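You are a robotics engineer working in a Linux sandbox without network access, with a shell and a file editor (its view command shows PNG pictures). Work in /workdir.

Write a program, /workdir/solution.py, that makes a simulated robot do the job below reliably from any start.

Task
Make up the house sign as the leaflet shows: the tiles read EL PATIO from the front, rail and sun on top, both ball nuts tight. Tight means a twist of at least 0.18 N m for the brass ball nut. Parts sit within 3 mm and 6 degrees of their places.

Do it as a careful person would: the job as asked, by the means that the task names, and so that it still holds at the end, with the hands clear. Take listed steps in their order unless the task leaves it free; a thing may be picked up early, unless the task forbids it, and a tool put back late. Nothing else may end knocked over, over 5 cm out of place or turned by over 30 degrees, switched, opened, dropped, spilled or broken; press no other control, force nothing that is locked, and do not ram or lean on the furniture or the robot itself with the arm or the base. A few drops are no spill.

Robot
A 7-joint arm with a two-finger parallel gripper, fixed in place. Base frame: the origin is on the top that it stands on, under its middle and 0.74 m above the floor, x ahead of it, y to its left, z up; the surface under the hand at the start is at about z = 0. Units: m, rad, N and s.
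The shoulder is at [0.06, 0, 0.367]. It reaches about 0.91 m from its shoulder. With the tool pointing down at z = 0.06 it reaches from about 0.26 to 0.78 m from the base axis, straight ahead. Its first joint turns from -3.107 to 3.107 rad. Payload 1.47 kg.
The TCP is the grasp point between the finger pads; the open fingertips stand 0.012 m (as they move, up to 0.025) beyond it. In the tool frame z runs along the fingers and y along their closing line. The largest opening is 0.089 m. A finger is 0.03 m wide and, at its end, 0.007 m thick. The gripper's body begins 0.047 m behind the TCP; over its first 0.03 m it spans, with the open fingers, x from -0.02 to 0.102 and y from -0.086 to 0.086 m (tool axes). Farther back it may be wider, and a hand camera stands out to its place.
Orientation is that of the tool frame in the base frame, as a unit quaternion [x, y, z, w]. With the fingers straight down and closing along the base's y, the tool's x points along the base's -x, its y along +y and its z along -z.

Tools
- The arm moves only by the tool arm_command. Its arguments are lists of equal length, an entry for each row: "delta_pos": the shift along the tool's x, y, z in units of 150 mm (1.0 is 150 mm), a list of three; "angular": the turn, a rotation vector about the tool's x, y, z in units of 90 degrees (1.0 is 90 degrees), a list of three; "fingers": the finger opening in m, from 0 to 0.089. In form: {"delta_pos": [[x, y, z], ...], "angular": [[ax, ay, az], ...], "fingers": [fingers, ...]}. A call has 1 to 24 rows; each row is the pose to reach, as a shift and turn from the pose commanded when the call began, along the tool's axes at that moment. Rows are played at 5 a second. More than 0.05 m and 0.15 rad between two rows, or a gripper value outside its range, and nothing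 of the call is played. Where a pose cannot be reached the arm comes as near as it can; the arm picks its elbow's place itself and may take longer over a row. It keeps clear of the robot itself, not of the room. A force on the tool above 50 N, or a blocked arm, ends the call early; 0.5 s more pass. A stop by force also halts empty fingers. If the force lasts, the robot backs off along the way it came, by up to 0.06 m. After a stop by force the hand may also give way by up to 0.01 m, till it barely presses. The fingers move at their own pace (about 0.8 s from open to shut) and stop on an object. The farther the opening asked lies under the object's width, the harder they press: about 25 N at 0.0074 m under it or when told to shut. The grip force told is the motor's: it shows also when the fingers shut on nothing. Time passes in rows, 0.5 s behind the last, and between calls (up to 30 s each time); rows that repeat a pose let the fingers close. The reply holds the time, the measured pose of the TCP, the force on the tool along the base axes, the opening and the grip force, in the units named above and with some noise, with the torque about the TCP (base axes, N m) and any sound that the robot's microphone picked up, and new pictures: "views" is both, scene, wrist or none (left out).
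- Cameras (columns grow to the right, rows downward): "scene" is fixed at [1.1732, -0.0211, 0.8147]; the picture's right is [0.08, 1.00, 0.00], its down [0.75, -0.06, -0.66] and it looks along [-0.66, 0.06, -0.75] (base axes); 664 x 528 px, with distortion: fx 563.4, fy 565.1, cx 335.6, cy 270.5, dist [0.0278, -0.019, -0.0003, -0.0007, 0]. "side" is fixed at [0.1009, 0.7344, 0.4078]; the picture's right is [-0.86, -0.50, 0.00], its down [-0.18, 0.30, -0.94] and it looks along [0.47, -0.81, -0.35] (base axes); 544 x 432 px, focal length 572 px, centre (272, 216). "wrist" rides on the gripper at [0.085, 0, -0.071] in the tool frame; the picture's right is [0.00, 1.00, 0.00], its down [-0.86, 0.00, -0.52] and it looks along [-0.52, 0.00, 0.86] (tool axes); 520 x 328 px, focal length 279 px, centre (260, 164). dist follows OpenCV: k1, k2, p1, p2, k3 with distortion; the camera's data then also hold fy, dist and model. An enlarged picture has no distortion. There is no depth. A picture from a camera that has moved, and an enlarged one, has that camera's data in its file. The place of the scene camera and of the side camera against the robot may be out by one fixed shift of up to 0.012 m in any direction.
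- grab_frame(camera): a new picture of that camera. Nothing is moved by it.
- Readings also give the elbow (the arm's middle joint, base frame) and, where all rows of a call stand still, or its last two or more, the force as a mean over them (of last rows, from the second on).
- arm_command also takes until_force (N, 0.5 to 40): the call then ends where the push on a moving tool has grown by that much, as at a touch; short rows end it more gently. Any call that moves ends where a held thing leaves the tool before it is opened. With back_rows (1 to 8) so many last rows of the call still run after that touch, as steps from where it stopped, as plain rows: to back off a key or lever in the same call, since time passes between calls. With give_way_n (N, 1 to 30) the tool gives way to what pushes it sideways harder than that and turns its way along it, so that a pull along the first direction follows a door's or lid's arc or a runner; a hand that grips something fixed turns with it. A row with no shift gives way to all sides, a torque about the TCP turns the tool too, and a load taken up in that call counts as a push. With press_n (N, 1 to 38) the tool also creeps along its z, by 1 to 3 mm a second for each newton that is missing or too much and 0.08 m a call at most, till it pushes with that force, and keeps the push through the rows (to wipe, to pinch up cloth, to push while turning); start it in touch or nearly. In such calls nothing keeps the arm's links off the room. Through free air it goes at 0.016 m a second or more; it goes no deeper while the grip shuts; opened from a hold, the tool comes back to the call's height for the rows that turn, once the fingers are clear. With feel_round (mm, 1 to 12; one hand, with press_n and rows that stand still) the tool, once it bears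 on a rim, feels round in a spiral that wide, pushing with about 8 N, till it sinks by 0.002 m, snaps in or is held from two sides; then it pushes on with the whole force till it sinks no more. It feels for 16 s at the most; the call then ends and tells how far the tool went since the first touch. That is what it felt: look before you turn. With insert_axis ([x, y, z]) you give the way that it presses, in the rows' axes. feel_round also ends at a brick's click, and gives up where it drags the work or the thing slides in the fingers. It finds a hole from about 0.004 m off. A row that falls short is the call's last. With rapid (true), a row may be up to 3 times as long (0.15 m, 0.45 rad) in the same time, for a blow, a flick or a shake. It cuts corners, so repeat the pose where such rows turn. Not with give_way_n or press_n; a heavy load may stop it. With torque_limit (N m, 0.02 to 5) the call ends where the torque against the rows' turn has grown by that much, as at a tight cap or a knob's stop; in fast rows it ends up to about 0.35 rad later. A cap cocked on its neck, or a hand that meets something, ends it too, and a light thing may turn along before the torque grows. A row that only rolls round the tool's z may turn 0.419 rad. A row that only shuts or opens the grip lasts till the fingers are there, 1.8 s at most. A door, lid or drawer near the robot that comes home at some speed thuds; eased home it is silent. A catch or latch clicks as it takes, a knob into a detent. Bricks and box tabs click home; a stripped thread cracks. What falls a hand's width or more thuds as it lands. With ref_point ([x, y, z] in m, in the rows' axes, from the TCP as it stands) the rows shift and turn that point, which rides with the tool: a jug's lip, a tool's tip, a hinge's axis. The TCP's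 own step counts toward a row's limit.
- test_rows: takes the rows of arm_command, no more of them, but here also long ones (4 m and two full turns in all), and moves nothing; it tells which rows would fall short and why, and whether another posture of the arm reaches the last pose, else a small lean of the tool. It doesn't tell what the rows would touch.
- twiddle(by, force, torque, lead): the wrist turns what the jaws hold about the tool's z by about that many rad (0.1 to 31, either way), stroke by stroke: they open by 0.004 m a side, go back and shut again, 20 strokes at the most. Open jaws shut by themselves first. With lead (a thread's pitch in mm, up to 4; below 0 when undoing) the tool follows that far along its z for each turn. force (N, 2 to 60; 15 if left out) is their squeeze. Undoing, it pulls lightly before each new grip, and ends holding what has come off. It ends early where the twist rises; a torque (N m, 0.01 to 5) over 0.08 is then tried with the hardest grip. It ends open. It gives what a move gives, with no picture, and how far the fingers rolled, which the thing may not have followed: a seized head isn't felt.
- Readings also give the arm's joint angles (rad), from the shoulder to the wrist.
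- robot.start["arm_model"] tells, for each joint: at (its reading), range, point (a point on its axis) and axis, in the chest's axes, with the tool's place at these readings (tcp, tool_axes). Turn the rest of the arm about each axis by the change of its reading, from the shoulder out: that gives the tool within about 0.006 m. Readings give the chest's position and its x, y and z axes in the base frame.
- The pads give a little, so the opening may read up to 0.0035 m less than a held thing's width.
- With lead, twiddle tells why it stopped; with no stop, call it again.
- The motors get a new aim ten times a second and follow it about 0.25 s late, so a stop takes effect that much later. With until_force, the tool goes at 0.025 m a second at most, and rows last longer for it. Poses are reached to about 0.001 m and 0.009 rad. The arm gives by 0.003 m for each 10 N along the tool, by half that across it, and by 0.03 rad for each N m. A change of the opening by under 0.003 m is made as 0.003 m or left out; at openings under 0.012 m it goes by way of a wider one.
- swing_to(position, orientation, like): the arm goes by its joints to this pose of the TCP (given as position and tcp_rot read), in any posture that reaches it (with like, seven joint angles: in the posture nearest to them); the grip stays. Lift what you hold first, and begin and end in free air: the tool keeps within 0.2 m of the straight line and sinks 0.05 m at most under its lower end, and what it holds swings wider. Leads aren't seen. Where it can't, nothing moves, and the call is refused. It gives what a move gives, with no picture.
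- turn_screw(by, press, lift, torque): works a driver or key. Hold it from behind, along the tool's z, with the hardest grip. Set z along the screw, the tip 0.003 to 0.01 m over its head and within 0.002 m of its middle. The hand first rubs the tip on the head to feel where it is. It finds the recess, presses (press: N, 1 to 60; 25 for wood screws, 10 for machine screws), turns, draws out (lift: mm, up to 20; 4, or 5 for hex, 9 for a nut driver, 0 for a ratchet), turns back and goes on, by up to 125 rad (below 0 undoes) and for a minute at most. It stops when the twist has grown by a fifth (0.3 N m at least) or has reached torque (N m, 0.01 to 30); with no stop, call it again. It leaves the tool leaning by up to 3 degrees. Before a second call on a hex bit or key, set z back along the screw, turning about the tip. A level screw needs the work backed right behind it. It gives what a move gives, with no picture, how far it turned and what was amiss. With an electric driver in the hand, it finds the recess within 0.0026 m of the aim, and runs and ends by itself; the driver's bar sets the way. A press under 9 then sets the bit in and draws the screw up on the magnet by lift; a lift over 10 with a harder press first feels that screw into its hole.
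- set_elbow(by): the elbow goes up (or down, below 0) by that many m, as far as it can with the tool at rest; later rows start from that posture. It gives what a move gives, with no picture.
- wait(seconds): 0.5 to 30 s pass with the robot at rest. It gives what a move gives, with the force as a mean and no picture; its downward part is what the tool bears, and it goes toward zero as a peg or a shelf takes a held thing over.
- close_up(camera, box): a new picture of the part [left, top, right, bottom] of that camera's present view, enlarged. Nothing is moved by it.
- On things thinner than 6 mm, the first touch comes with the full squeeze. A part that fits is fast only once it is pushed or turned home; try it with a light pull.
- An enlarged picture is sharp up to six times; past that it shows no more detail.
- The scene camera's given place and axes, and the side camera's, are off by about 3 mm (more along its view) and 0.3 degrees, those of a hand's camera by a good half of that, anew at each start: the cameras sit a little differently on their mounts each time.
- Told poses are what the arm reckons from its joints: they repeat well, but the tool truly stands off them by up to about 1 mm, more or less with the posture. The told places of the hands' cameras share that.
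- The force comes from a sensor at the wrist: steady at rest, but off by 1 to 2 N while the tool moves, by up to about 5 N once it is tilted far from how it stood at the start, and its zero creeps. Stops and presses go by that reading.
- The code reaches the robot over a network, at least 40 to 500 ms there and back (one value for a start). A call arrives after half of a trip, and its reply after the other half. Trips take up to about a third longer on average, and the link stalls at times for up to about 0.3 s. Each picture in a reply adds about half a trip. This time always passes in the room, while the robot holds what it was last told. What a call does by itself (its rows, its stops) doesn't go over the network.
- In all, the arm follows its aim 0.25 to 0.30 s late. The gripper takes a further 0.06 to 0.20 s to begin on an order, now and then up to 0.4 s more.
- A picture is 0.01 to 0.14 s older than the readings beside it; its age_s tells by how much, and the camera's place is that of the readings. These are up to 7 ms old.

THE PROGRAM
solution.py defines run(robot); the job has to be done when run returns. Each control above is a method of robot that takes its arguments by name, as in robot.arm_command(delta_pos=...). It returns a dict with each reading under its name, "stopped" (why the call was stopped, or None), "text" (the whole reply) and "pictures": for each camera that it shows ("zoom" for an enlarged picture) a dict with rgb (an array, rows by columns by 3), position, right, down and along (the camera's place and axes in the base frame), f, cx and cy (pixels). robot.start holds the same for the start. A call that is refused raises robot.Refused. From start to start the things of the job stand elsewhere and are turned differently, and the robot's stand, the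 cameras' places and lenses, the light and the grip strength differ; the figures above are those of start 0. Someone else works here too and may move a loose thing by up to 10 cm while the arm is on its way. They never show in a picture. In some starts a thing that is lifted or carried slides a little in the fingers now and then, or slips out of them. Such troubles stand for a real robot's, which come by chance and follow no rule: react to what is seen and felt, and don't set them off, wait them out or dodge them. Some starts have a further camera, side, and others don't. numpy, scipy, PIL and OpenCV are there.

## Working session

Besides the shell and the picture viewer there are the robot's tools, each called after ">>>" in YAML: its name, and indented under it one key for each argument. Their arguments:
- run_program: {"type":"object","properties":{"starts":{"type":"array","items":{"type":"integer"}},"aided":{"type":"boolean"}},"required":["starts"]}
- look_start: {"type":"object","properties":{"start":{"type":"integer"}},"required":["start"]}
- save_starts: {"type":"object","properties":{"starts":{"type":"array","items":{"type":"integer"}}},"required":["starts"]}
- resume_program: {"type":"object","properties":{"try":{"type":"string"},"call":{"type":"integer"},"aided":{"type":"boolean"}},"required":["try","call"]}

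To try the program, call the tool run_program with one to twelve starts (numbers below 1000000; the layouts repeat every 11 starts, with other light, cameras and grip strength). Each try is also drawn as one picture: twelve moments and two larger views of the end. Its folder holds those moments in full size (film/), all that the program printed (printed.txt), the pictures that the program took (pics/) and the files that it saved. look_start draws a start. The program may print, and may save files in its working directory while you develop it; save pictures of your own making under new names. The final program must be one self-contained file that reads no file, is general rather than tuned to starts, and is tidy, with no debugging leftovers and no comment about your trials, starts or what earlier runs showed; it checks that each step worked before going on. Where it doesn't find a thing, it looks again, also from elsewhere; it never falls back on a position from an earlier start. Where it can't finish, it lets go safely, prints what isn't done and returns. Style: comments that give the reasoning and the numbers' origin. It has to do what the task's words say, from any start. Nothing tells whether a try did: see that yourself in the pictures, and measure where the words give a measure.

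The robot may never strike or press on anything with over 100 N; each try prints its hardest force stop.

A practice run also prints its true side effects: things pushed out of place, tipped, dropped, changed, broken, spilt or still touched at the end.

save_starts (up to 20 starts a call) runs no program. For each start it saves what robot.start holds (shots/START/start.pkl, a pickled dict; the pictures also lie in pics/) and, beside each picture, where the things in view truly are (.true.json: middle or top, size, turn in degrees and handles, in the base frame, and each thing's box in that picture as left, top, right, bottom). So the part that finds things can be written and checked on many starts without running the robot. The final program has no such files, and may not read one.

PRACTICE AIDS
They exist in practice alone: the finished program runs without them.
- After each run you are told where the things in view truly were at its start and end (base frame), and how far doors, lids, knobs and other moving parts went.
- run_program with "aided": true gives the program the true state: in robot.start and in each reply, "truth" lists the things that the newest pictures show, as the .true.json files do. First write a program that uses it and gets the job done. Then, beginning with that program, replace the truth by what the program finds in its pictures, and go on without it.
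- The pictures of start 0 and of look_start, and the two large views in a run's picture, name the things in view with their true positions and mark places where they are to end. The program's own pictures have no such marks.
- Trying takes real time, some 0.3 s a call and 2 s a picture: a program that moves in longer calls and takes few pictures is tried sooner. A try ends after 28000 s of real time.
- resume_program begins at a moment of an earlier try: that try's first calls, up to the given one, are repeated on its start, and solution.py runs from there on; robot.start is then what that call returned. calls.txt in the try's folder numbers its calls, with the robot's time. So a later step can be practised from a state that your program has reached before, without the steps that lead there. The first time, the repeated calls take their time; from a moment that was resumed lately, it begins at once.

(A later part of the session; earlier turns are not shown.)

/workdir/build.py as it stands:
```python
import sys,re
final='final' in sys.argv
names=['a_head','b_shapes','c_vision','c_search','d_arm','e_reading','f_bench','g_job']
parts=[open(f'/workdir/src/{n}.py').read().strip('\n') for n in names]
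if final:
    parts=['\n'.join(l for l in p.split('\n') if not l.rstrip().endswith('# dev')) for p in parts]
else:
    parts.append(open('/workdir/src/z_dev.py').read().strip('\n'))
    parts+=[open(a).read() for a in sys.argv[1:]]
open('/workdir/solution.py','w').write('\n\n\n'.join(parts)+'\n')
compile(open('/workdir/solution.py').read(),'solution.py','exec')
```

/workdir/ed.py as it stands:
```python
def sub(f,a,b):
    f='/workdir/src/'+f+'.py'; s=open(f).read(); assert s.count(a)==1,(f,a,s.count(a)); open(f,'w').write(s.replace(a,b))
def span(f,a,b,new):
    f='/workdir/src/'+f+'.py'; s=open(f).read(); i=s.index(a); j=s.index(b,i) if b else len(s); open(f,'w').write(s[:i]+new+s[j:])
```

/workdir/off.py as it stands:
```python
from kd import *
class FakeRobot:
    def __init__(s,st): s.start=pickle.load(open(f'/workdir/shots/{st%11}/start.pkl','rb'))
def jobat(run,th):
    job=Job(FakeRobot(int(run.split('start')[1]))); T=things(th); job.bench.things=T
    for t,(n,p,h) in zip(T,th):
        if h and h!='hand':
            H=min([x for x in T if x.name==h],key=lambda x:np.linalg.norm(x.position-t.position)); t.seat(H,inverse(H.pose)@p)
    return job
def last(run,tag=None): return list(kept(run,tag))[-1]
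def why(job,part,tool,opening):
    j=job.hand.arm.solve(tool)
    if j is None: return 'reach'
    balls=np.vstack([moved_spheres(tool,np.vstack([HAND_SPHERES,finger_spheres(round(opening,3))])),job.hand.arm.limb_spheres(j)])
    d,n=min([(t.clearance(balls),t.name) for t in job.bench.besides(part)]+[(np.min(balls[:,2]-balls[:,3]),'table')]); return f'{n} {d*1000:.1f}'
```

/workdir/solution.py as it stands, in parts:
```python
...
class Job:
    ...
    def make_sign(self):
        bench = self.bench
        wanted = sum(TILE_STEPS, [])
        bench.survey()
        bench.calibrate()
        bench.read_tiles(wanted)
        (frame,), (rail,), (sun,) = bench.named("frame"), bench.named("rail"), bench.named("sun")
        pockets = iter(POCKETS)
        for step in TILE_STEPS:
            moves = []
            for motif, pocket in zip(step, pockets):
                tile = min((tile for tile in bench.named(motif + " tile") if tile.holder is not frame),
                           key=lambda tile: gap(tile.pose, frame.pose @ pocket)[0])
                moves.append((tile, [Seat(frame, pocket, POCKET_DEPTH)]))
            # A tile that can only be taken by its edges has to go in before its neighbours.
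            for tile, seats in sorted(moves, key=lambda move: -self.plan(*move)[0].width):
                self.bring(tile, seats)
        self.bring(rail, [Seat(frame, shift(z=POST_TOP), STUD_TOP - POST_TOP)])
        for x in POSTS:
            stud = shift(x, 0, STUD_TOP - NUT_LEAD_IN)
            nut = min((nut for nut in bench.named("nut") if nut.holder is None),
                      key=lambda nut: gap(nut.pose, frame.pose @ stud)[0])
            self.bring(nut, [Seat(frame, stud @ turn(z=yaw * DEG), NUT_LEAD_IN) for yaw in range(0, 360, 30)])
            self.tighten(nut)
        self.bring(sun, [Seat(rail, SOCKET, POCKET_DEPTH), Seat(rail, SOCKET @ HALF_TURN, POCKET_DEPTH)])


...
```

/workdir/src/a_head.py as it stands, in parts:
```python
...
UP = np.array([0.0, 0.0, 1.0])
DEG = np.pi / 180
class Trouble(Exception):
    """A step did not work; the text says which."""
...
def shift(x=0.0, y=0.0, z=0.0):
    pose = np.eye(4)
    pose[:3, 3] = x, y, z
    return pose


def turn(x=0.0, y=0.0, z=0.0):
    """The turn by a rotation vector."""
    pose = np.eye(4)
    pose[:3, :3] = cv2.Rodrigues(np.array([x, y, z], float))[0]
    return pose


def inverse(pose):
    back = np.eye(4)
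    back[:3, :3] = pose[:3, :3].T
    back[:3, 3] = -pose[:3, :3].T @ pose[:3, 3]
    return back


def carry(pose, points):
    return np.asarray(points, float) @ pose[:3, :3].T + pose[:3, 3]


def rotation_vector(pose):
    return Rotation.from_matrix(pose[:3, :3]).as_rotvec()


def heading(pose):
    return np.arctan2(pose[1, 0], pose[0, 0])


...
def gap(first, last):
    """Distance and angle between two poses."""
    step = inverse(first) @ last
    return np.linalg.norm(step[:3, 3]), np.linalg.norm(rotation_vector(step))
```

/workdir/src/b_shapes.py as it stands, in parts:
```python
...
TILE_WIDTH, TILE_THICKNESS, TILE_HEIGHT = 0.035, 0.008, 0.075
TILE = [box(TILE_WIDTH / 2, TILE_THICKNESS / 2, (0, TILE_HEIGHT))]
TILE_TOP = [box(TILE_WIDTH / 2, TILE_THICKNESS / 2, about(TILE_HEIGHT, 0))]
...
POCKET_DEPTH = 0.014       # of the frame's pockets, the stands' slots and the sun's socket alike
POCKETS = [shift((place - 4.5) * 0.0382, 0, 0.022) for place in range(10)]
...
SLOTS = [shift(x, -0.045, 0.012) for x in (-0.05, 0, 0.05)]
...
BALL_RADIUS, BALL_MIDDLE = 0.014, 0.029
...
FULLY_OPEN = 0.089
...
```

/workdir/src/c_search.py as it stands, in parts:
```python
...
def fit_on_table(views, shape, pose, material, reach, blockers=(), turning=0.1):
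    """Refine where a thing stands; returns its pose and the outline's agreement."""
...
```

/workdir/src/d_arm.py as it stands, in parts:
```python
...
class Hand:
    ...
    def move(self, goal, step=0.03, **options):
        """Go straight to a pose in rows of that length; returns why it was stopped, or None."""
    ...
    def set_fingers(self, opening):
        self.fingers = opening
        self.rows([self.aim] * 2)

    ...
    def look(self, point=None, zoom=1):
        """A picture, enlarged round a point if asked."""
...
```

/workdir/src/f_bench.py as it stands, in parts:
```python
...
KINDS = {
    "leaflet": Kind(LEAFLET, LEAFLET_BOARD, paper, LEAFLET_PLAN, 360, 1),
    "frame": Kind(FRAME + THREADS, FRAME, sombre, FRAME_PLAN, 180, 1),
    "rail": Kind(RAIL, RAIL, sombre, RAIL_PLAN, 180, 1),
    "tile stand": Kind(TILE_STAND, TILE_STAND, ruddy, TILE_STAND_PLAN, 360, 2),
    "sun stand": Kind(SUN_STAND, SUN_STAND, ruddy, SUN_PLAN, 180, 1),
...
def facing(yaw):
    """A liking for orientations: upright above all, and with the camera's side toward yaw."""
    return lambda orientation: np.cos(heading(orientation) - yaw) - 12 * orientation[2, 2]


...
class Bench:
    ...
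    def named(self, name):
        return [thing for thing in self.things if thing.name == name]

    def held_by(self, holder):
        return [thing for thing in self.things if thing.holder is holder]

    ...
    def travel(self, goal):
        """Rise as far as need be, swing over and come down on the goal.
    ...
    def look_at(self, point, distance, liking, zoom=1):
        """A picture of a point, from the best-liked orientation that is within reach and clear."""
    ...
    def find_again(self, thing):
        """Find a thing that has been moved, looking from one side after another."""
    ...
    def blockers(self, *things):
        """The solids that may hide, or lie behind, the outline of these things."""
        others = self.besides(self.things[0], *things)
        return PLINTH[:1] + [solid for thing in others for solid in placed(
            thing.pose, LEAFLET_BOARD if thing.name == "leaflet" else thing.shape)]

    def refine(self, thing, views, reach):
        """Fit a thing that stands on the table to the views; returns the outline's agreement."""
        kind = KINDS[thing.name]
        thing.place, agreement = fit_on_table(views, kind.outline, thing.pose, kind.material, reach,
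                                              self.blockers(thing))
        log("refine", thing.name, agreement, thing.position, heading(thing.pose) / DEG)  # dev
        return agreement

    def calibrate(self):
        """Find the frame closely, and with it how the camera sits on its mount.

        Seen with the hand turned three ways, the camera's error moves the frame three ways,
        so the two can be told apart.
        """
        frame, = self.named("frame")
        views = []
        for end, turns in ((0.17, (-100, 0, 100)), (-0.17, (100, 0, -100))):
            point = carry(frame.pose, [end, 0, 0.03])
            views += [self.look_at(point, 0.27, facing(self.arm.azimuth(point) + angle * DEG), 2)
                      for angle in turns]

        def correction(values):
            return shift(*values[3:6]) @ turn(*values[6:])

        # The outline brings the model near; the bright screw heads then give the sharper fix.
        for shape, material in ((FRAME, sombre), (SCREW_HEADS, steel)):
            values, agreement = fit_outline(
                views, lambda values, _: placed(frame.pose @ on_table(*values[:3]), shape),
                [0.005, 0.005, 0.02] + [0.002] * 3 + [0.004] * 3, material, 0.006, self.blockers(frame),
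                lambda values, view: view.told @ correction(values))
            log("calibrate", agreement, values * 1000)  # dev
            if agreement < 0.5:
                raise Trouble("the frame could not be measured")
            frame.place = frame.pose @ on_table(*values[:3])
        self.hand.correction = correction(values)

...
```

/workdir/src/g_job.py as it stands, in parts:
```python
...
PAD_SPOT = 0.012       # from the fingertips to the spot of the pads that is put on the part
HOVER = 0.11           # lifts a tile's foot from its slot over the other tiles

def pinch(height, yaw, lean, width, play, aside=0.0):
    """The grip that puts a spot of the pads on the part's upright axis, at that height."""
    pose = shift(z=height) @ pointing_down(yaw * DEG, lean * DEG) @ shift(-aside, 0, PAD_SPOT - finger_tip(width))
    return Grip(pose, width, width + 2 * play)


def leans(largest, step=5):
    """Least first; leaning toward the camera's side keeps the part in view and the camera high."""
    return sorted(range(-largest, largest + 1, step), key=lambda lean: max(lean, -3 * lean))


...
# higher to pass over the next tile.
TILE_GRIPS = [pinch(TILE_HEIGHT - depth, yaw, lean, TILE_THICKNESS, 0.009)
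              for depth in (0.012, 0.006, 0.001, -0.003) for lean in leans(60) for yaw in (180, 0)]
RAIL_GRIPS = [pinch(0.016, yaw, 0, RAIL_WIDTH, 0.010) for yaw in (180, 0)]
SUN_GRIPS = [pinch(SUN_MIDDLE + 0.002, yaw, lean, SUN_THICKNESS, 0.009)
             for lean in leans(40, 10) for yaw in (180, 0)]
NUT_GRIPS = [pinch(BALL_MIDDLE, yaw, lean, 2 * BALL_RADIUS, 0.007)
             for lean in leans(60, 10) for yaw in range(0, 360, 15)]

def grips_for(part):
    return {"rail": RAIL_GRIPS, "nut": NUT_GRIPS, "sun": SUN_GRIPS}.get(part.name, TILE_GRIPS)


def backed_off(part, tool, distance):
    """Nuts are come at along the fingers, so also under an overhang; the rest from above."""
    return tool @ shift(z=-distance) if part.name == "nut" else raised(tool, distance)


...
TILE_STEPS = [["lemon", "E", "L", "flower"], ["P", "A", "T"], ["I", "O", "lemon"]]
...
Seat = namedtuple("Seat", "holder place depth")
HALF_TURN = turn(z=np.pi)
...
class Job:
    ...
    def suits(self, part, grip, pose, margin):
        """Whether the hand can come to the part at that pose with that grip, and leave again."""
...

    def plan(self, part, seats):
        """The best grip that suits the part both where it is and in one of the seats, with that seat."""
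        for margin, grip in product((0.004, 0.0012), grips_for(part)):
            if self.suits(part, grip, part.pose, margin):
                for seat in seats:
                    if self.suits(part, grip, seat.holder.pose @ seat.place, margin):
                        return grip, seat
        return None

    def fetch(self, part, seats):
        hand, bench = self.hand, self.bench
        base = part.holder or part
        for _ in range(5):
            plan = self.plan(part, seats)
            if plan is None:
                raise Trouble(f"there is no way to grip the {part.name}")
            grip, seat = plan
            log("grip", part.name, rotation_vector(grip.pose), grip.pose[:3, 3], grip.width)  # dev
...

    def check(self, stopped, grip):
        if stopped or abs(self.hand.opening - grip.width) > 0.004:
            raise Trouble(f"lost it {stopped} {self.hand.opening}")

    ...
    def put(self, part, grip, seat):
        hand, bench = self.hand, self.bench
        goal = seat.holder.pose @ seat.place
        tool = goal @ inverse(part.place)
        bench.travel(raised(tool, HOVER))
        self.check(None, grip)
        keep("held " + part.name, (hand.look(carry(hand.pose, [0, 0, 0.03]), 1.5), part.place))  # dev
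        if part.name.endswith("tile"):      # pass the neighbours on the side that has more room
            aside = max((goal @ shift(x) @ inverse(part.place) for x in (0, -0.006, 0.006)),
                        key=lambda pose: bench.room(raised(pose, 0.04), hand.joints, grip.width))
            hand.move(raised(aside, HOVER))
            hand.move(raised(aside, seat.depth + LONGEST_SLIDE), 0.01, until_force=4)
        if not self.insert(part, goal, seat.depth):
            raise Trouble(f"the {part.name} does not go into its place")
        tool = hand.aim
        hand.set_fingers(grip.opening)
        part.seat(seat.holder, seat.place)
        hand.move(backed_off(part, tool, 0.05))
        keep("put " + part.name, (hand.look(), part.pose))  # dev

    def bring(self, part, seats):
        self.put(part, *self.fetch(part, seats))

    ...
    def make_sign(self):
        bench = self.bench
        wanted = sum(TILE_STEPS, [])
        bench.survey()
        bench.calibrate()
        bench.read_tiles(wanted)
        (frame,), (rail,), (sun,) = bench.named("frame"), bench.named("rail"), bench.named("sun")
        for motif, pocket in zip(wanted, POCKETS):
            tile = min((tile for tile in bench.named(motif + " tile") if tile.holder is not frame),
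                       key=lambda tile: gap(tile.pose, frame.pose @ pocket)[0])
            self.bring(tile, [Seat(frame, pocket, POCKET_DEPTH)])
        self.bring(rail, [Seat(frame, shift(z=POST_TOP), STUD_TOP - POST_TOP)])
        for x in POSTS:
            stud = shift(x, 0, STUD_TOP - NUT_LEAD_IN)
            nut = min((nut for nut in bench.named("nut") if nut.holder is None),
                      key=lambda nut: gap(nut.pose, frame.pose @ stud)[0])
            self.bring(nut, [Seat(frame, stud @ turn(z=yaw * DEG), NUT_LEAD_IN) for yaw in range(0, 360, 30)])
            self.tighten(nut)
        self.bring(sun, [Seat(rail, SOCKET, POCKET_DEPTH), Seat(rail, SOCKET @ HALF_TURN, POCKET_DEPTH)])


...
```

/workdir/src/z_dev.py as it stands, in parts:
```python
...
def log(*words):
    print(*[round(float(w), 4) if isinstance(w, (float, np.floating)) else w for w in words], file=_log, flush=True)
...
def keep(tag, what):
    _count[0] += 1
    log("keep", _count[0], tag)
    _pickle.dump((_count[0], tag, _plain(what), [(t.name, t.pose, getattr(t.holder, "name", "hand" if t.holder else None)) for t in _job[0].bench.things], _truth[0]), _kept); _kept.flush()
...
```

```bash
cd /workdir && python3 - <<'E'
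from ed import *
span('g_job','TILE_GRIPS = ','RAIL_GRIPS','''FACE_GRIPS = [pinch(TILE_HEIGHT - depth, yaw, lean, TILE_THICKNESS, 0.009)
              for depth in (0.012, 0.006, 0.001) for lean in leans(55) for yaw in (180, 0)]
EDGE_GRIPS = [pinch(TILE_HEIGHT - 0.012, yaw, lean, TILE_WIDTH, 0.006) for lean in leans(45) for yaw in (90, -90)]
''')
sub('g_job','.get(part.name, TILE_GRIPS)','.get(part.name, FACE_GRIPS + EDGE_GRIPS)')
sub('g_job','NUT_GRIPS = [pinch(BALL_MIDDLE, yaw','NUT_GRIPS = [pinch(BALL_MIDDLE - 0.004, yaw')
sub('g_job','''lean, 2 * BALL_RADIUS, 0.007)
''','''lean, 2 * BALL_RADIUS, 0.007)
''')
s=open('src/g_job.py').read()
s=s.replace('''NUT_GRIPS = [pinch(BALL_MIDDLE - 0.004, yaw, lean, 2 * BALL_RADIUS, 0.007)''','''NUT_GRIPS = [pinch(BALL_MIDDLE, yaw, lean, 2 * BALL_RADIUS, 0.007, spot=0.016)''')
s=s.replace('def pinch(height, yaw, lean, width, play, aside=0.0):','def pinch(height, yaw, lean, width, play, aside=0.0, spot=PAD_SPOT):').replace('shift(-aside, 0, PAD_SPOT - finger','shift(-aside, 0, spot - finger')
open('src/g_job.py','w').write(s)
span('g_job','    def fetch(','    def check(','''    def look_closely(self, part, grip, needed):
        """Measure the part just before it is gripped; returns whether it was where expected."""
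        hand, bench, base = self.hand, self.bench, part.holder or part
        hand.set_fingers(FULLY_OPEN)
        if part.name == "rail":        # only a view from the side shows both its ends
            view = bench.look_at(part.position, 0.33, facing(heading(part.pose) - np.pi / 2), 1.1)
        else:
            bench.travel(backed_off(part, part.pose @ grip.pose, HOVER))
            view = hand.look(base.position + 0.02 * UP, 1 if part.shape is TILE else 2.5)
        if not bench.refine(base, [view], 0.008, needed):
            return False
        if part.shape is TILE:         # it has some play in its slot
            pose, agreement = fit_on_table([view], TILE_TOP, part.pose, glowing, 0.003, turning=0.01)
            log("top", agreement, (inverse(part.pose) @ pose)[:2, 3] * 1000)  # dev
            if agreement < needed:
                return False
            part.place = inverse(base.pose) @ pose
        return True

    def fetch(self, part, seats):
        hand, bench = self.hand, self.bench
        needed = 0.7
        for _ in range(5):
            plan = self.plan(part, seats) or self.make_room(part, seats)
            grip, seat = plan
            log("grip", part.name, rotation_vector(grip.pose), grip.pose[:3, 3], grip.width)  # dev
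            before = part.pose
            if not self.look_closely(part, grip, needed):
                bench.find_again(part.holder or part)
                needed = 0.5
                continue
            if gap(before, part.pose)[0] > 0.005:
                continue
            tool = part.pose @ grip.pose
            hand.set_fingers(grip.opening)
            if part.name == "rail":
                bench.travel(backed_off(part, tool, HOVER))
            hand.move(backed_off(part, tool, HOVER))
            if not hand.move(tool, 0.01, until_force=6):
                slack = inverse(hand.pose) @ tool
                hand.set_fingers(0.0)
                if abs(hand.opening - grip.width) < 0.004:
                    part.seat(hand, shift(slack[0, 3], 0, slack[2, 3]) @ turn(y=rotation_vector(slack)[1])
                              @ inverse(grip.pose))
                    keep("shut " + part.name, (hand.look(carry(hand.pose, [0, 0, 0.03]), 1.5), part.place))  # dev
                    self.check(hand.move(backed_off(part, tool, 0.02), 0.004), grip)
                    self.check(hand.move(backed_off(part, tool, HOVER), 0.02), grip)
                    return plan
                hand.set_fingers(grip.opening)
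            hand.move(backed_off(part, tool, HOVER))
        raise Trouble(f"the {part.name} could not be gripped")

    def free_slots(self, tile):
        """The empty slots of the stands from which the tile could be taken by its faces."""
        return [Seat(stand, slot @ way, POCKET_DEPTH)
                for stand in self.bench.named("tile stand") for slot in SLOTS
                if all(gap(other.place, slot)[0] > 0.01 for other in self.bench.held_by(stand))
                and any(self.suits(tile, grip, stand.pose @ slot, 0.004) for grip in FACE_GRIPS[:20])
                for way in (np.eye(4), HALF_TURN)]

    def make_room(self, part, seats):
        """Where no grip suits, move the tile to another slot, or else its neighbours; returns a plan."""
        for _ in range(4 if part.shape is TILE else 0):
            near = [tile for tile in self.bench.held_by(part.holder) if gap(tile.pose, part.pose)[0] < 0.06]
            for tile in sorted(near, key=lambda tile: tile is not part):
                slots = [slot for slot in self.free_slots(tile)
                         if gap(slot.holder.pose @ slot.place, part.pose)[0] > 0.06]
                if self.plan(tile, slots):
                    log("park", tile.name)  # dev
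                    self.bring(tile, slots)
                    break
            plan = self.plan(part, seats)
            if plan:
                return plan
        raise Trouble(f"there is no way to grip the {part.name}")

''')
span('f_bench','    def refine(','    def calibrate','''    def refine(self, thing, views, reach, needed=0.0):
        """Fit a thing that stands on the table to the views; returns whether it agrees that well."""
        kind = KINDS[thing.name]
        pose, agreement = fit_on_table(views, kind.outline, thing.pose, kind.material, reach, self.blockers(thing))
        log("refine", thing.name, agreement, pose[:3, 3], heading(pose) / DEG)  # dev
        if agreement >= needed:
            thing.place = pose
        return agreement >= needed

''')
sub('g_job','''        keep("held " + part.name''','''        if seat.holder.name == "tile stand":
            if not bench.refine(seat.holder, [hand.look()], 0.008, 0.5):
                raise Trouble("stand moved")
            goal = seat.holder.pose @ seat.place
        keep("held " + part.name''')
sub('g_job','for x in (0, -0.006, 0.006)),','for x in (0, -0.0025, 0.0025, -0.006, 0.006)),')
sub('g_job','if part.name.endswith("tile"):','if part.shape is TILE:')
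span('g_job','        for motif, pocket in zip(wanted','        self.bring(rail','''        pockets = iter(POCKETS)
        for step in TILE_STEPS:
            moves = []
            for motif, pocket in zip(step, pockets):
                tile = min((tile for tile in bench.named(motif + " tile") if tile.holder is not frame),
                           key=lambda tile: gap(tile.pose, frame.pose @ pocket)[0])
                moves.append((tile, [Seat(frame, pocket, POCKET_DEPTH)]))
            # A tile that can only be taken by its edges goes in before its neighbours.
            for tile, seats in sorted(moves, key=lambda move: self.plan(*move, FACE_GRIPS) is not None):
                self.bring(tile, seats)
''')
sub('g_job','def plan(self, part, seats):','def plan(self, part, seats, grips=None):')
sub('g_job','product((0.004, 0.0012), grips_for(part))','product((0.004, 0.0012), grips or grips_for(part))')
sub('g_job','''        keep("put " + part.name, (hand.look(), part.pose))  # dev
''','')
E
python3 build.py; python3 t_p3.py | cut -c1-200 | sed -n '3p;5p;6p'
```

```text
start13 10 lem1 10/63 E 0/63 L 20/63 fl 0/63 P 0/63 A 10/63 T 0/63 I 0/63 O NONE lem2 0/63 rail 0/16 nut 0/25 nut NONE sun 0/38
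start15 10 lem1 0/63 E 0/63 L NONE fl 20/63 P 0/63 A 35/63 T 20/63 I 0/63 O 20/63 lem2 0/63 rail 0/16 nut 0/25 nut -30/26 sun 0/38
start16 7 lem1 5/63 E 0/63 L NONE fl 5/63 P 5/63 A 50/74 T 0/63 I 5/69 O 30/63 lem2 0/63 rail 0/16 nut 0/25 nut -10/25 sun 0/38
```

>>> run_program:
  starts: [22,23,24,25,26,27,28,29,30,31,32,37]
  aided: true

```text
start 22: the program ran to its end; ended at 972 s after 395 calls; force stops 0; side effects: none; picture: runs/011_start22/film.png
truly, at the start (base frame, m): lemon tile middle [0.787, -0.217, 0.05], turned 150.0 degrees; letter e tile middle [0.303, 0.238, 0.05], turned 147.0 degrees; letter l tile middle [0.854, -0.151, 0.05], turned 150.0 degrees; flower tile middle [0.276, 0.149, 0.05], turned 147.0 degrees; letter p tile middle [0.388, 0.185, 0.05], turned 147.0 degrees; letter a tile middle [0.811, -0.126, 0.05], turned 150.0 degrees; letter t tile middle [0.318, 0.122, 0.05], turned 147.0 degrees; letter i tile middle [0.744, -0.192, 0.05], turned 150.0 degrees; letter o tile middle [0.767, -0.101, 0.05], turned 150.0 degrees; lemon tile middle [0.345, 0.211, 0.05], turned 147.0 degrees; top rail middle [0.509, 0.161, 0.016], turned 134.0 degrees; sun crest middle [0.368, -0.041, 0.044], turned 107.0 degrees; brass ball nut middle [0.575, -0.337, 0.022], turned 173.0 degrees; brass ball nut middle [0.221, 0.114, 0.022], turned 166.0 degrees; house sign leaflet middle [0.276, -0.248, 0.133], turned 134.0 degrees; crest stand middle [0.368, -0.041, 0.013], turned 107.0 degrees
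truly, at the end (base frame, m): lemon tile middle [0.639, -0.143, 0.06], turned 135.0 degrees; letter e tile middle [0.611, -0.116, 0.06], turned 135.0 degrees; letter l tile middle [0.584, -0.089, 0.06], turned 135.0 degrees; flower tile middle [0.557, -0.062, 0.06], turned 135.0 degrees; letter p tile middle [0.53, -0.034, 0.06], turned 135.0 degrees; letter a tile middle [0.502, -0.007, 0.06], turned 135.0 degrees; letter t tile middle [0.475, 0.02, 0.06], turned 135.0 degrees; letter i tile middle [0.449, 0.047, 0.06], turned 135.0 degrees; letter o tile middle [0.421, 0.074, 0.06], turned 135.0 degrees; lemon tile middle [0.394, 0.101, 0.06], turned 135.0 degrees; top rail middle [0.517, -0.021, 0.105], turned 135.0 degrees; sun crest middle [0.517, -0.021, 0.139], turned 135.0 degrees; brass ball nut middle [0.66, -0.165, 0.128], turned -72.0 degrees; brass ball nut middle [0.372, 0.123, 0.128], turned -77.0 degrees; crest stand middle [0.368, -0.04, 0.013], turned 107.0 degrees; tile stand middle [0.321, 0.174, 0.013], turned 147.0 degrees
real 737 cpu 18 calls 395

start 23: the program ran to its end; ended at 958 s after 379 calls; force stops 0; side effects: none; picture: runs/011_start23/film.png
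truly, at the start (base frame, m): lemon tile middle [0.675, -0.263, 0.05], turned 132.0 degrees; letter e tile middle [0.215, 0.362, 0.05], turned 167.0 degrees; letter l tile middle [0.759, -0.221, 0.05], turned 132.0 degrees; flower tile middle [0.219, 0.268, 0.05], turned 167.0 degrees; letter p tile middle [0.312, 0.339, 0.05], turned 167.0 degrees; letter a tile middle [0.725, -0.184, 0.05], turned 132.0 degrees; letter t tile middle [0.267, 0.257, 0.05], turned 167.0 degrees; letter i tile middle [0.641, -0.226, 0.05], turned 132.0 degrees; letter o tile middle [0.691, -0.147, 0.05], turned 132.0 degrees; lemon tile middle [0.264, 0.35, 0.05], turned 167.0 degrees; top rail middle [0.611, 0.118, 0.016], turned 139.0 degrees; sun crest middle [0.372, -0.031, 0.044], turned 121.0 degrees; brass ball nut middle [0.595, -0.258, 0.022], turned 147.0 degrees; brass ball nut middle [0.184, 0.087, 0.022], turned 130.0 degrees; crest stand middle [0.372, -0.031, 0.013], turned 121.0 degrees
truly, at the end (base frame, m): lemon tile middle [0.603, -0.108, 0.06], turned 135.0 degrees; letter e tile middle [0.576, -0.081, 0.06], turned 135.0 degrees; letter l tile middle [0.549, -0.054, 0.06], turned 135.0 degrees; flower tile middle [0.522, -0.026, 0.06], turned 135.0 degrees; letter p tile middle [0.494, 0.001, 0.06], turned 135.0 degrees; letter a tile middle [0.467, 0.028, 0.06], turned 135.0 degrees; letter t tile middle [0.441, 0.055, 0.06], turned 135.0 degrees; letter i tile middle [0.413, 0.082, 0.06], turned 135.0 degrees; letter o tile middle [0.386, 0.109, 0.06], turned 135.0 degrees; lemon tile middle [0.358, 0.137, 0.06], turned 135.0 degrees; top rail middle [0.481, 0.014, 0.105], turned 135.0 degrees; sun crest middle [0.481, 0.014, 0.139], turned 135.0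 degrees; brass ball nut middle [0.625, -0.13, 0.128], turned -92.0 degrees; brass ball nut middle [0.337, 0.158, 0.128], turned -112.0 degrees; crest stand middle [0.372, -0.031, 0.013], turned 121.0 degrees; house sign leaflet middle [0.352, -0.287, 0.133], turned 126.0 degrees
real 726 cpu 19 calls 379

start 24: the program ran to its end; ended at 769 s after 344 calls; force stops 0; side effects: none; picture: runs/011_start24/film.png
truly, at the start (base frame, m): lemon tile middle [0.749, -0.301, 0.05], turned 152.0 degrees; letter e tile middle [0.301, 0.284, 0.05], turned 126.0 degrees; letter l tile middle [0.814, -0.234, 0.05], turned 152.0 degrees; flower tile middle [0.243, 0.211, 0.05], turned 126.0 degrees; letter p tile middle [0.36, 0.203, 0.05], turned 126.0 degrees; letter a tile middle [0.77, -0.21, 0.05], turned 152.0 degrees; letter t tile middle [0.273, 0.171, 0.05], turned 126.0 degrees; letter i tile middle [0.705, -0.277, 0.05], turned 152.0 degrees; letter o tile middle [0.726, -0.186, 0.05], turned 152.0 degrees; lemon tile middle [0.331, 0.244, 0.05], turned 126.0 degrees; top rail middle [0.63, 0.066, 0.016], turned 140.0 degrees; sun crest middle [0.416, -0.038, 0.044], turned 152.0 degrees; brass ball nut middle [0.564, -0.379, 0.022], turned 172.0 degrees; brass ball nut middle [0.381, 0.081, 0.022], turned 138.0 degrees; crest stand middle [0.416, -0.038, 0.013], turned 152.0 degrees; house sign leaflet middle [0.285, -0.247, 0.133], turned 137.0 degrees
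truly, at the end (base frame, m): lemon tile middle [0.673, -0.179, 0.06], turned 135.0 degrees; letter e tile middle [0.646, -0.152, 0.06], turned 135.0 degrees; letter l tile middle [0.619, -0.125, 0.06], turned 135.0 degrees; flower tile middle [0.592, -0.098, 0.06], turned 135.0 degrees; letter p tile middle [0.565, -0.07, 0.06], turned 135.0 degrees; letter a tile middle [0.538, -0.043, 0.06], turned 135.0 degrees; letter t tile middle [0.511, -0.016, 0.06], turned 135.0 degrees; letter i tile middle [0.484, 0.011, 0.06], turned 135.0 degrees; letter o tile middle [0.456, 0.038, 0.06], turned 135.0 degrees; lemon tile middle [0.429, 0.065, 0.06], turned 135.0 degrees; top rail middle [0.551, -0.057, 0.105], turned 135.0 degrees; sun crest middle [0.416, -0.038, 0.044], turned 152.0 degrees; brass ball nut middle [0.696, -0.201, 0.128], turned -70.0 degrees; brass ball nut middle [0.381, 0.081, 0.022], turned 138.0 degrees; tile stand middle [0.748, -0.25, 0.013], turned 152.0 degrees; crest stand middle [0.416, -0.038, 0.013], turned 152.0 degrees
<run_path>.Trouble: there is no way to grip the nut
real 616 cpu 36 calls 344

start 25: the program ran to its end; ended at 1045 s after 369 calls; force stops 0; side effects: none; picture: runs/011_start25/film.png
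truly, at the start (base frame, m): lemon tile middle [0.7, -0.258, 0.05], turned 143.0 degrees; letter e tile middle [0.244, 0.295, 0.05], turned 142.0 degrees; letter l tile middle [0.774, -0.201, 0.05], turned 143.0 degrees; flower tile middle [0.209, 0.209, 0.05], turned 142.0 degrees; letter p tile middle [0.323, 0.234, 0.05], turned 142.0 degrees; letter a tile middle [0.734, -0.171, 0.05], turned 143.0 degrees; letter t tile middle [0.248, 0.178, 0.05], turned 142.0 degrees; letter i tile middle [0.66, -0.228, 0.05], turned 143.0 degrees; letter o tile middle [0.694, -0.141, 0.05], turned 143.0 degrees; lemon tile middle [0.284, 0.265, 0.05], turned 142.0 degrees; top rail middle [0.562, 0.136, 0.016], turned 130.0 degrees; sun crest middle [0.374, -0.002, 0.044], turned 108.0 degrees; brass ball nut middle [0.618, -0.279, 0.022], turned 40.0 degrees; brass ball nut middle [0.195, 0.009, 0.022], turned 109.0 degrees; crest stand middle [0.374, -0.002, 0.013], turned 108.0 degrees; house sign leaflet middle [0.342, -0.24, 0.133], turned 132.0 degrees
truly, at the end (base frame, m): lemon tile middle [0.638, -0.144, 0.06], turned 135.0 degrees; letter e tile middle [0.611, -0.116, 0.06], turned 135.0 degrees; letter l tile middle [0.584, -0.089, 0.06], turned 135.0 degrees; flower tile middle [0.557, -0.062, 0.06], turned 135.0 degrees; letter p tile middle [0.529, -0.035, 0.06], turned 135.0 degrees; letter a tile middle [0.502, -0.007, 0.06], turned 135.0 degrees; letter t tile middle [0.475, 0.019, 0.06], turned 135.0 degrees; letter i tile middle [0.448, 0.046, 0.06], turned 135.0 degrees; letter o tile middle [0.421, 0.074, 0.06], turned 135.0 degrees; lemon tile middle [0.394, 0.101, 0.06], turned 135.0 degrees; top rail middle [0.516, -0.021, 0.105], turned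 135.0 degrees; sun crest middle [0.516, -0.02, 0.139], turned 135.0 degrees; brass ball nut middle [0.66, -0.165, 0.128], turned 156.0 degrees; brass ball nut middle [0.372, 0.123, 0.128], turned -42.0 degrees; crest stand middle [0.374, -0.002, 0.013], turned 108.0 degrees; house sign leaflet middle [0.342, -0.24, 0.133], turned 132.0 degrees
real 781 cpu 27 calls 369

start 26: the program ran to its end; ended at 95 s after 46 calls; force stops 0; side effects: none; picture: runs/011_start26/film.png
truly, at the start (base frame, m): lemon tile middle [0.695, -0.327, 0.05], turned 100.0 degrees; letter e tile middle [0.268, 0.235, 0.05], turned 126.0 degrees; letter l tile middle [0.788, -0.337, 0.05], turned 100.0 degrees; flower tile middle [0.211, 0.162, 0.05], turned 126.0 degrees; letter p tile middle [0.328, 0.155, 0.05], turned 126.0 degrees; letter a tile middle [0.779, -0.287, 0.05], turned 100.0 degrees; letter t tile middle [0.24, 0.121, 0.05], turned 126.0 degrees; letter i tile middle [0.687, -0.278, 0.05], turned 100.0 degrees; letter o tile middle [0.771, -0.238, 0.05], turned 100.0 degrees; lemon tile middle [0.298, 0.195, 0.05], turned 126.0 degrees; top rail middle [0.556, 0.047, 0.016], turned 133.0 degrees; sun crest middle [0.37, -0.063, 0.044], turned 128.0 degrees; brass ball nut middle [0.549, -0.314, 0.022], turned 47.0 degrees; brass ball nut middle [0.148, 0.058, 0.022], turned 141.0 degrees; tile stand middle [0.262, 0.168, 0.013], turned 126.0 degrees; crest stand middle [0.37, -0.063, 0.013], turned 128.0 degrees
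truly, at the end (base frame, m): lemon tile middle [0.695, -0.327, 0.05], turned 100.0 degrees; letter e tile middle [0.268, 0.235, 0.05], turned 126.0 degrees; letter l tile middle [0.788, -0.337, 0.05], turned 100.0 degrees; flower tile middle [0.211, 0.162, 0.05], turned 126.0 degrees; letter p tile middle [0.328, 0.155, 0.05], turned 126.0 degrees; letter a tile middle [0.779, -0.287, 0.05], turned 100.0 degrees; letter t tile middle [0.24, 0.121, 0.05], turned 126.0 degrees; letter i tile middle [0.687, -0.278, 0.05], turned 100.0 degrees; letter o tile middle [0.771, -0.238, 0.05], turned 100.0 degrees; lemon tile middle [0.298, 0.195, 0.05], turned 126.0 degrees; top rail middle [0.556, 0.047, 0.016], turned 133.0 degrees; sun crest middle [0.37, -0.063, 0.044], turned 128.0 degrees; brass ball nut middle [0.549, -0.314, 0.022], turned 47.0 degrees; brass ball nut middle [0.148, 0.058, 0.022], turned 141.0 degrees; tile stand middle [0.262, 0.168, 0.013], turned 126.0 degrees; crest stand middle [0.37, -0.063, 0.013], turned 128.0 degrees
<run_path>.Trouble: there is no way to grip the L tile
real 175 cpu 66 calls 46

start 27: the program ran to its end; ended at 98 s after 46 calls; force stops 0; side effects: none; picture: runs/011_start27/film.png
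truly, at the start (base frame, m): lemon tile middle [0.719, -0.29, 0.05], turned 102.0 degrees; letter e tile middle [0.306, 0.172, 0.05], turned 148.0 degrees; letter l tile middle [0.812, -0.295, 0.05], turned 102.0 degrees; flower tile middle [0.28, 0.082, 0.05], turned 148.0 degrees; letter p tile middle [0.391, 0.119, 0.05], turned 148.0 degrees; letter a tile middle [0.802, -0.246, 0.05], turned 102.0 degrees; letter t tile middle [0.323, 0.056, 0.05], turned 148.0 degrees; letter i tile middle [0.708, -0.241, 0.05], turned 102.0 degrees; letter o tile middle [0.791, -0.198, 0.05], turned 102.0 degrees; lemon tile middle [0.349, 0.146, 0.05], turned 148.0 degrees; top rail middle [0.555, 0.056, 0.016], turned -49.0 degrees; sun crest middle [0.397, -0.088, 0.044], turned 143.0 degrees; brass ball nut middle [0.628, -0.358, 0.022], turned 133.0 degrees; brass ball nut middle [0.253, -0.082, 0.022], turned 132.0 degrees; crest stand middle [0.397, -0.088, 0.013], turned 143.0 degrees; house sign leaflet middle [0.395, -0.343, 0.133], turned 129.0 degrees
truly, at the end (base frame, m): lemon tile middle [0.719, -0.29, 0.05], turned 102.0 degrees; letter e tile middle [0.306, 0.172, 0.05], turned 148.0 degrees; letter l tile middle [0.812, -0.295, 0.05], turned 102.0 degrees; flower tile middle [0.28, 0.082, 0.05], turned 148.0 degrees; letter p tile middle [0.391, 0.119, 0.05], turned 148.0 degrees; letter a tile middle [0.802, -0.246, 0.05], turned 102.0 degrees; letter t tile middle [0.323, 0.056, 0.05], turned 148.0 degrees; letter i tile middle [0.708, -0.241, 0.05], turned 102.0 degrees; letter o tile middle [0.791, -0.198, 0.05], turned 102.0 degrees; lemon tile middle [0.349, 0.146, 0.05], turned 148.0 degrees; top rail middle [0.555, 0.056, 0.016], turned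 -49.0 degrees; sun crest middle [0.397, -0.088, 0.044], turned 143.0 degrees; brass ball nut middle [0.628, -0.358, 0.022], turned 133.0 degrees; brass ball nut middle [0.253, -0.082, 0.022], turned 132.0 degrees; tile stand middle [0.325, 0.107, 0.013], turned 148.0 degrees; crest stand middle [0.397, -0.088, 0.013], turned 143.0 degrees
<run_path>.Trouble: there is no way to grip the L tile
real 189 cpu 66 calls 46

start 28: the program ran to its end; ended at 932 s after 366 calls; force stops 0; side effects: none; picture: runs/011_start28/film.png
truly, at the start (base frame, m): lemon tile middle [0.72, -0.393, 0.05], turned 162.0 degrees; letter e tile middle [0.303, 0.247, 0.05], turned 112.0 degrees; letter l tile middle [0.773, -0.315, 0.05], turned 162.0 degrees; flower tile middle [0.229, 0.19, 0.05], turned 112.0 degrees; letter p tile middle [0.34, 0.154, 0.05], turned 112.0 degrees; letter a tile middle [0.725, -0.3, 0.05], turned 162.0 degrees; letter t tile middle [0.247, 0.144, 0.05], turned 112.0 degrees; letter i tile middle [0.673, -0.377, 0.05], turned 162.0 degrees; letter o tile middle [0.678, -0.284, 0.05], turned 162.0 degrees; lemon tile middle [0.321, 0.2, 0.05], turned 112.0 degrees; top rail middle [0.564, -0.026, 0.016], turned -32.0 degrees; sun crest middle [0.229, -0.069, 0.044], turned 163.0 degrees; brass ball nut middle [0.596, -0.422, 0.022], turned 57.0 degrees; brass ball nut middle [0.204, 0.082, 0.022], turned 130.0 degrees; tile stand middle [0.28, 0.184, 0.013], turned 112.0 degrees; crest stand middle [0.229, -0.069, 0.013], turned 163.0 degrees
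truly, at the end (base frame, m): lemon tile middle [0.603, -0.25, 0.06], turned 135.0 degrees; letter e tile middle [0.576, -0.222, 0.06], turned 135.0 degrees; letter l tile middle [0.549, -0.195, 0.06], turned 135.0 degrees; flower tile middle [0.521, -0.168, 0.06], turned 135.0 degrees; letter p tile middle [0.494, -0.141, 0.06], turned 135.0 degrees; letter a tile middle [0.467, -0.114, 0.06], turned 135.0 degrees; letter t tile middle [0.44, -0.086, 0.06], turned 135.0 degrees; letter i tile middle [0.413, -0.06, 0.06], turned 135.0 degrees; letter o tile middle [0.386, -0.033, 0.06], turned 135.0 degrees; lemon tile middle [0.358, -0.005, 0.06], turned 135.0 degrees; top rail middle [0.481, -0.128, 0.105], turned -45.0 degrees; sun crest middle [0.481, -0.127, 0.139], turned 135.0 degrees; brass ball nut middle [0.625, -0.271, 0.129], turned 178.0 degrees; brass ball nut middle [0.337, 0.017, 0.129], turned 14.0 degrees; house sign leaflet middle [0.368, -0.391, 0.133], turned 135.0 degrees; crest stand middle [0.229, -0.069, 0.013], turned 163.0 degrees
real 694 cpu 19 calls 366

start 29: the program ran to its end; ended at 981 s after 367 calls; force stops 0; side effects: none; picture: runs/011_start29/film.png
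truly, at the start (base frame, m): lemon tile middle [0.712, -0.342, 0.05], turned 142.0 degrees; letter e tile middle [0.286, 0.298, 0.05], turned 113.0 degrees; letter l tile middle [0.787, -0.286, 0.05], turned 142.0 degrees; flower tile middle [0.213, 0.24, 0.05], turned 113.0 degrees; letter p tile middle [0.325, 0.205, 0.05], turned 113.0 degrees; letter a tile middle [0.747, -0.255, 0.05], turned 142.0 degrees; letter t tile middle [0.232, 0.194, 0.05], turned 113.0 degrees; letter i tile middle [0.673, -0.311, 0.05], turned 142.0 degrees; letter o tile middle [0.708, -0.225, 0.05], turned 142.0 degrees; lemon tile middle [0.306, 0.252, 0.05], turned 113.0 degrees; top rail middle [0.582, 0.031, 0.016], turned -57.0 degrees; sun crest middle [0.295, -0.086, 0.044], turned 116.0 degrees; brass ball nut middle [0.557, -0.316, 0.022], turned 111.0 degrees; brass ball nut middle [0.229, 0.003, 0.022], turned 155.0 degrees; house sign leaflet middle [0.254, -0.306, 0.133], turned 124.0 degrees; crest stand middle [0.295, -0.086, 0.013], turned 116.0 degrees
truly, at the end (base frame, m): lemon tile middle [0.603, -0.179, 0.06], turned 135.0 degrees; letter e tile middle [0.576, -0.151, 0.06], turned 135.0 degrees; letter l tile middle [0.548, -0.124, 0.06], turned 135.0 degrees; flower tile middle [0.521, -0.097, 0.06], turned 135.0 degrees; letter p tile middle [0.494, -0.07, 0.06], turned 135.0 degrees; letter a tile middle [0.467, -0.043, 0.06], turned 135.0 degrees; letter t tile middle [0.44, -0.016, 0.06], turned 135.0 degrees; letter i tile middle [0.413, 0.011, 0.06], turned 135.0 degrees; letter o tile middle [0.386, 0.039, 0.06], turned 135.0 degrees; lemon tile middle [0.358, 0.065, 0.06], turned 135.0 degrees; top rail middle [0.481, -0.057, 0.105], turned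 -45.0 degrees; sun crest middle [0.481, -0.057, 0.139], turned 135.0 degrees; brass ball nut middle [0.625, -0.201, 0.128], turned -131.0 degrees; brass ball nut middle [0.337, 0.088, 0.128], turned -88.0 degrees; crest stand middle [0.295, -0.086, 0.013], turned 116.0 degrees; house sign leaflet middle [0.254, -0.306, 0.133], turned 124.0 degrees
real 741 cpu 19 calls 367

start 30: the program ran to its end; ended at 214 s after 125 calls; force stops 0; side effects: ns tile3 is still touched; picture: runs/011_start30/film.png
truly, at the start (base frame, m): lemon tile middle [0.653, -0.391, 0.05], turned 150.0 degrees; letter e tile middle [0.27, 0.22, 0.05], turned 128.0 degrees; letter l tile middle [0.72, -0.325, 0.05], turned 150.0 degrees; flower tile middle [0.215, 0.145, 0.05], turned 128.0 degrees; letter p tile middle [0.332, 0.141, 0.05], turned 128.0 degrees; letter a tile middle [0.677, -0.3, 0.05], turned 150.0 degrees; letter t tile middle [0.246, 0.105, 0.05], turned 128.0 degrees; letter i tile middle [0.61, -0.366, 0.05], turned 150.0 degrees; letter o tile middle [0.633, -0.275, 0.05], turned 150.0 degrees; lemon tile middle [0.301, 0.181, 0.05], turned 128.0 degrees; top rail middle [0.572, -0.082, 0.016], turned 134.0 degrees; sun crest middle [0.231, -0.102, 0.044], turned 153.0 degrees; brass ball nut middle [0.485, -0.516, 0.022], turned 136.0 degrees; brass ball nut middle [0.191, 0.052, 0.022], turned 155.0 degrees; tile stand middle [0.266, 0.153, 0.013], turned 128.0 degrees
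truly, at the end (base frame, m): lemon tile middle [0.568, -0.285, 0.06], turned 135.0 degrees; letter e tile middle [0.54, -0.258, 0.06], turned 135.0 degrees; letter l tile middle [0.513, -0.23, 0.06], turned 135.0 degrees; flower tile middle [0.214, 0.145, 0.159], turned 128.0 degrees; letter p tile middle [0.332, 0.141, 0.05], turned 128.0 degrees; letter a tile middle [0.677, -0.3, 0.05], turned 150.0 degrees; letter t tile middle [0.246, 0.105, 0.05], turned 128.0 degrees; letter i tile middle [0.61, -0.366, 0.05], turned 150.0 degrees; letter o tile middle [0.633, -0.275, 0.05], turned 150.0 degrees; lemon tile middle [0.301, 0.181, 0.05], turned 128.0 degrees; top rail middle [0.572, -0.082, 0.016], turned 134.0 degrees; sun crest middle [0.231, -0.102, 0.044], turned 153.0 degrees; brass ball nut middle [0.485, -0.516, 0.022], turned 136.0 degrees; brass ball nut middle [0.191, 0.052, 0.022], turned 155.0 degrees; tile stand middle [0.266, 0.153, 0.013], turned 128.0 degrees; crest stand middle [0.231, -0.102, 0.013], turned 153.0 degrees
<run_path>.Trouble: there is no clear way for the arm
real 192 cpu 12 calls 125

start 31: the program ran to its end; ended at 682 s after 382 calls; force stops 0; side effects: ns nut0 is still touched; picture: runs/011_start31/film.png
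truly, at the start (base frame, m): lemon tile middle [0.723, -0.334, 0.05], turned 131.0 degrees; letter e tile middle [0.294, 0.237, 0.05], turned 128.0 degrees; letter l tile middle [0.807, -0.293, 0.05], turned 131.0 degrees; flower tile middle [0.239, 0.162, 0.05], turned 128.0 degrees; letter p tile middle [0.356, 0.158, 0.05], turned 128.0 degrees; letter a tile middle [0.774, -0.256, 0.05], turned 131.0 degrees; letter t tile middle [0.27, 0.122, 0.05], turned 128.0 degrees; letter i tile middle [0.69, -0.296, 0.05], turned 131.0 degrees; letter o tile middle [0.741, -0.218, 0.05], turned 131.0 degrees; lemon tile middle [0.325, 0.197, 0.05], turned 128.0 degrees; top rail middle [0.574, 0.062, 0.016], turned 141.0 degrees; sun crest middle [0.343, -0.047, 0.044], turned 129.0 degrees; brass ball nut middle [0.567, -0.285, 0.022], turned 68.0 degrees; brass ball nut middle [0.241, 0.069, 0.022], turned 122.0 degrees; crest stand middle [0.343, -0.047, 0.013], turned 129.0 degrees; house sign leaflet middle [0.349, -0.351, 0.133], turned 126.0 degrees
truly, at the end (base frame, m): lemon tile middle [0.639, -0.214, 0.06], turned 135.0 degrees; letter e tile middle [0.611, -0.187, 0.06], turned 135.0 degrees; letter l tile middle [0.584, -0.159, 0.06], turned 135.0 degrees; flower tile middle [0.558, -0.133, 0.06], turned 135.0 degrees; letter p tile middle [0.53, -0.105, 0.06], turned 135.0 degrees; letter a tile middle [0.503, -0.078, 0.06], turned 135.0 degrees; letter t tile middle [0.476, -0.051, 0.06], turned 135.0 degrees; letter i tile middle [0.449, -0.024, 0.06], turned 135.0 degrees; letter o tile middle [0.422, 0.003, 0.06], turned 135.0 degrees; lemon tile middle [0.394, 0.031, 0.06], turned 135.0 degrees; top rail middle [0.517, -0.092, 0.105], turned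 135.0 degrees; sun crest middle [0.343, -0.047, 0.044], turned 129.0 degrees; brass ball nut middle [0.66, -0.236, 0.135], turned -163.0 degrees; brass ball nut middle [0.241, 0.069, 0.022], turned 122.0 degrees; tile stand middle [0.74, -0.285, 0.013], turned 131.0 degrees; house sign leaflet middle [0.349, -0.351, 0.133], turned 126.0 degrees
<run_path>.Trouble: the nut does not go into its place
real 583 cpu 17 calls 382

start 32: the program ran to its end; ended at 1063 s after 386 calls; force stops 0; side effects: none; picture: runs/011_start32/film.png
truly, at the start (base frame, m): lemon tile middle [0.751, -0.325, 0.05], turned 151.0 degrees; letter e tile middle [0.246, 0.235, 0.05], turned 158.0 degrees; letter l tile middle [0.816, -0.259, 0.05], turned 151.0 degrees; flower tile middle [0.235, 0.143, 0.05], turned 158.0 degrees; letter p tile middle [0.339, 0.198, 0.05], turned 158.0 degrees; letter a tile middle [0.773, -0.235, 0.05], turned 151.0 degrees; letter t tile middle [0.282, 0.124, 0.05], turned 158.0 degrees; letter i tile middle [0.707, -0.301, 0.05], turned 151.0 degrees; letter o tile middle [0.729, -0.21, 0.05], turned 151.0 degrees; lemon tile middle [0.292, 0.217, 0.05], turned 158.0 degrees; top rail middle [0.68, -0.043, 0.016], turned -46.0 degrees; sun crest middle [0.254, -0.085, 0.044], turned 135.0 degrees; brass ball nut middle [0.538, -0.341, 0.022], turned 118.0 degrees; brass ball nut middle [0.333, -0.024, 0.022], turned 153.0 degrees; house sign leaflet middle [0.349, -0.357, 0.133], turned 137.0 degrees; crest stand middle [0.254, -0.085, 0.013], turned 135.0 degrees
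truly, at the end (base frame, m): lemon tile middle [0.638, -0.214, 0.06], turned 135.0 degrees; letter e tile middle [0.611, -0.187, 0.06], turned 135.0 degrees; letter l tile middle [0.584, -0.16, 0.06], turned 135.0 degrees; flower tile middle [0.557, -0.133, 0.06], turned 135.0 degrees; letter p tile middle [0.529, -0.105, 0.06], turned 135.0 degrees; letter a tile middle [0.503, -0.078, 0.06], turned 135.0 degrees; letter t tile middle [0.475, -0.051, 0.06], turned 135.0 degrees; letter i tile middle [0.448, -0.024, 0.06], turned 135.0 degrees; letter o tile middle [0.421, 0.003, 0.06], turned 135.0 degrees; lemon tile middle [0.394, 0.031, 0.06], turned 135.0 degrees; top rail middle [0.517, -0.092, 0.105], turned -45.0 degrees; sun crest middle [0.516, -0.092, 0.139], turned 135.0 degrees; brass ball nut middle [0.66, -0.236, 0.128], turned -125.0 degrees; brass ball nut middle [0.372, 0.052, 0.128], turned -88.0 degrees; house sign leaflet middle [0.349, -0.357, 0.133], turned 137.0 degrees; crest stand middle [0.254, -0.085, 0.013], turned 135.0 degrees
real 876 cpu 18 calls 386

start 37: the program ran to its end; ended at 93 s after 46 calls; force stops 0; side effects: none; picture: runs/011_start37/film.png
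truly, at the start (base frame, m): lemon tile middle [0.695, -0.327, 0.05], turned 100.0 degrees; letter e tile middle [0.268, 0.235, 0.05], turned 126.0 degrees; letter l tile middle [0.788, -0.337, 0.05], turned 100.0 degrees; flower tile middle [0.211, 0.162, 0.05], turned 126.0 degrees; letter p tile middle [0.328, 0.155, 0.05], turned 126.0 degrees; letter a tile middle [0.779, -0.287, 0.05], turned 100.0 degrees; letter t tile middle [0.24, 0.121, 0.05], turned 126.0 degrees; letter i tile middle [0.687, -0.278, 0.05], turned 100.0 degrees; letter o tile middle [0.771, -0.238, 0.05], turned 100.0 degrees; lemon tile middle [0.298, 0.195, 0.05], turned 126.0 degrees; top rail middle [0.556, 0.047, 0.016], turned 133.0 degrees; sun crest middle [0.37, -0.063, 0.044], turned 128.0 degrees; brass ball nut middle [0.549, -0.314, 0.022], turned 47.0 degrees; brass ball nut middle [0.148, 0.058, 0.022], turned 141.0 degrees; crest stand middle [0.37, -0.063, 0.013], turned 128.0 degrees; tile stand middle [0.262, 0.168, 0.013], turned 126.0 degrees
truly, at the end (base frame, m): lemon tile middle [0.695, -0.327, 0.05], turned 100.0 degrees; letter e tile middle [0.268, 0.235, 0.05], turned 126.0 degrees; letter l tile middle [0.788, -0.337, 0.05], turned 100.0 degrees; flower tile middle [0.211, 0.162, 0.05], turned 126.0 degrees; letter p tile middle [0.328, 0.155, 0.05], turned 126.0 degrees; letter a tile middle [0.779, -0.287, 0.05], turned 100.0 degrees; letter t tile middle [0.24, 0.121, 0.05], turned 126.0 degrees; letter i tile middle [0.687, -0.278, 0.05], turned 100.0 degrees; letter o tile middle [0.771, -0.238, 0.05], turned 100.0 degrees; lemon tile middle [0.298, 0.195, 0.05], turned 126.0 degrees; top rail middle [0.556, 0.047, 0.016], turned 133.0 degrees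; sun crest middle [0.37, -0.063, 0.044], turned 128.0 degrees; brass ball nut middle [0.549, -0.314, 0.022], turned 47.0 degrees; brass ball nut middle [0.148, 0.058, 0.022], turned 141.0 degrees; tile stand middle [0.262, 0.168, 0.013], turned 126.0 degrees; crest stand middle [0.37, -0.063, 0.013], turned 128.0 degrees
<run_path>.Trouble: there is no way to grip the L tile
real 192 cpu 67 calls 46
```

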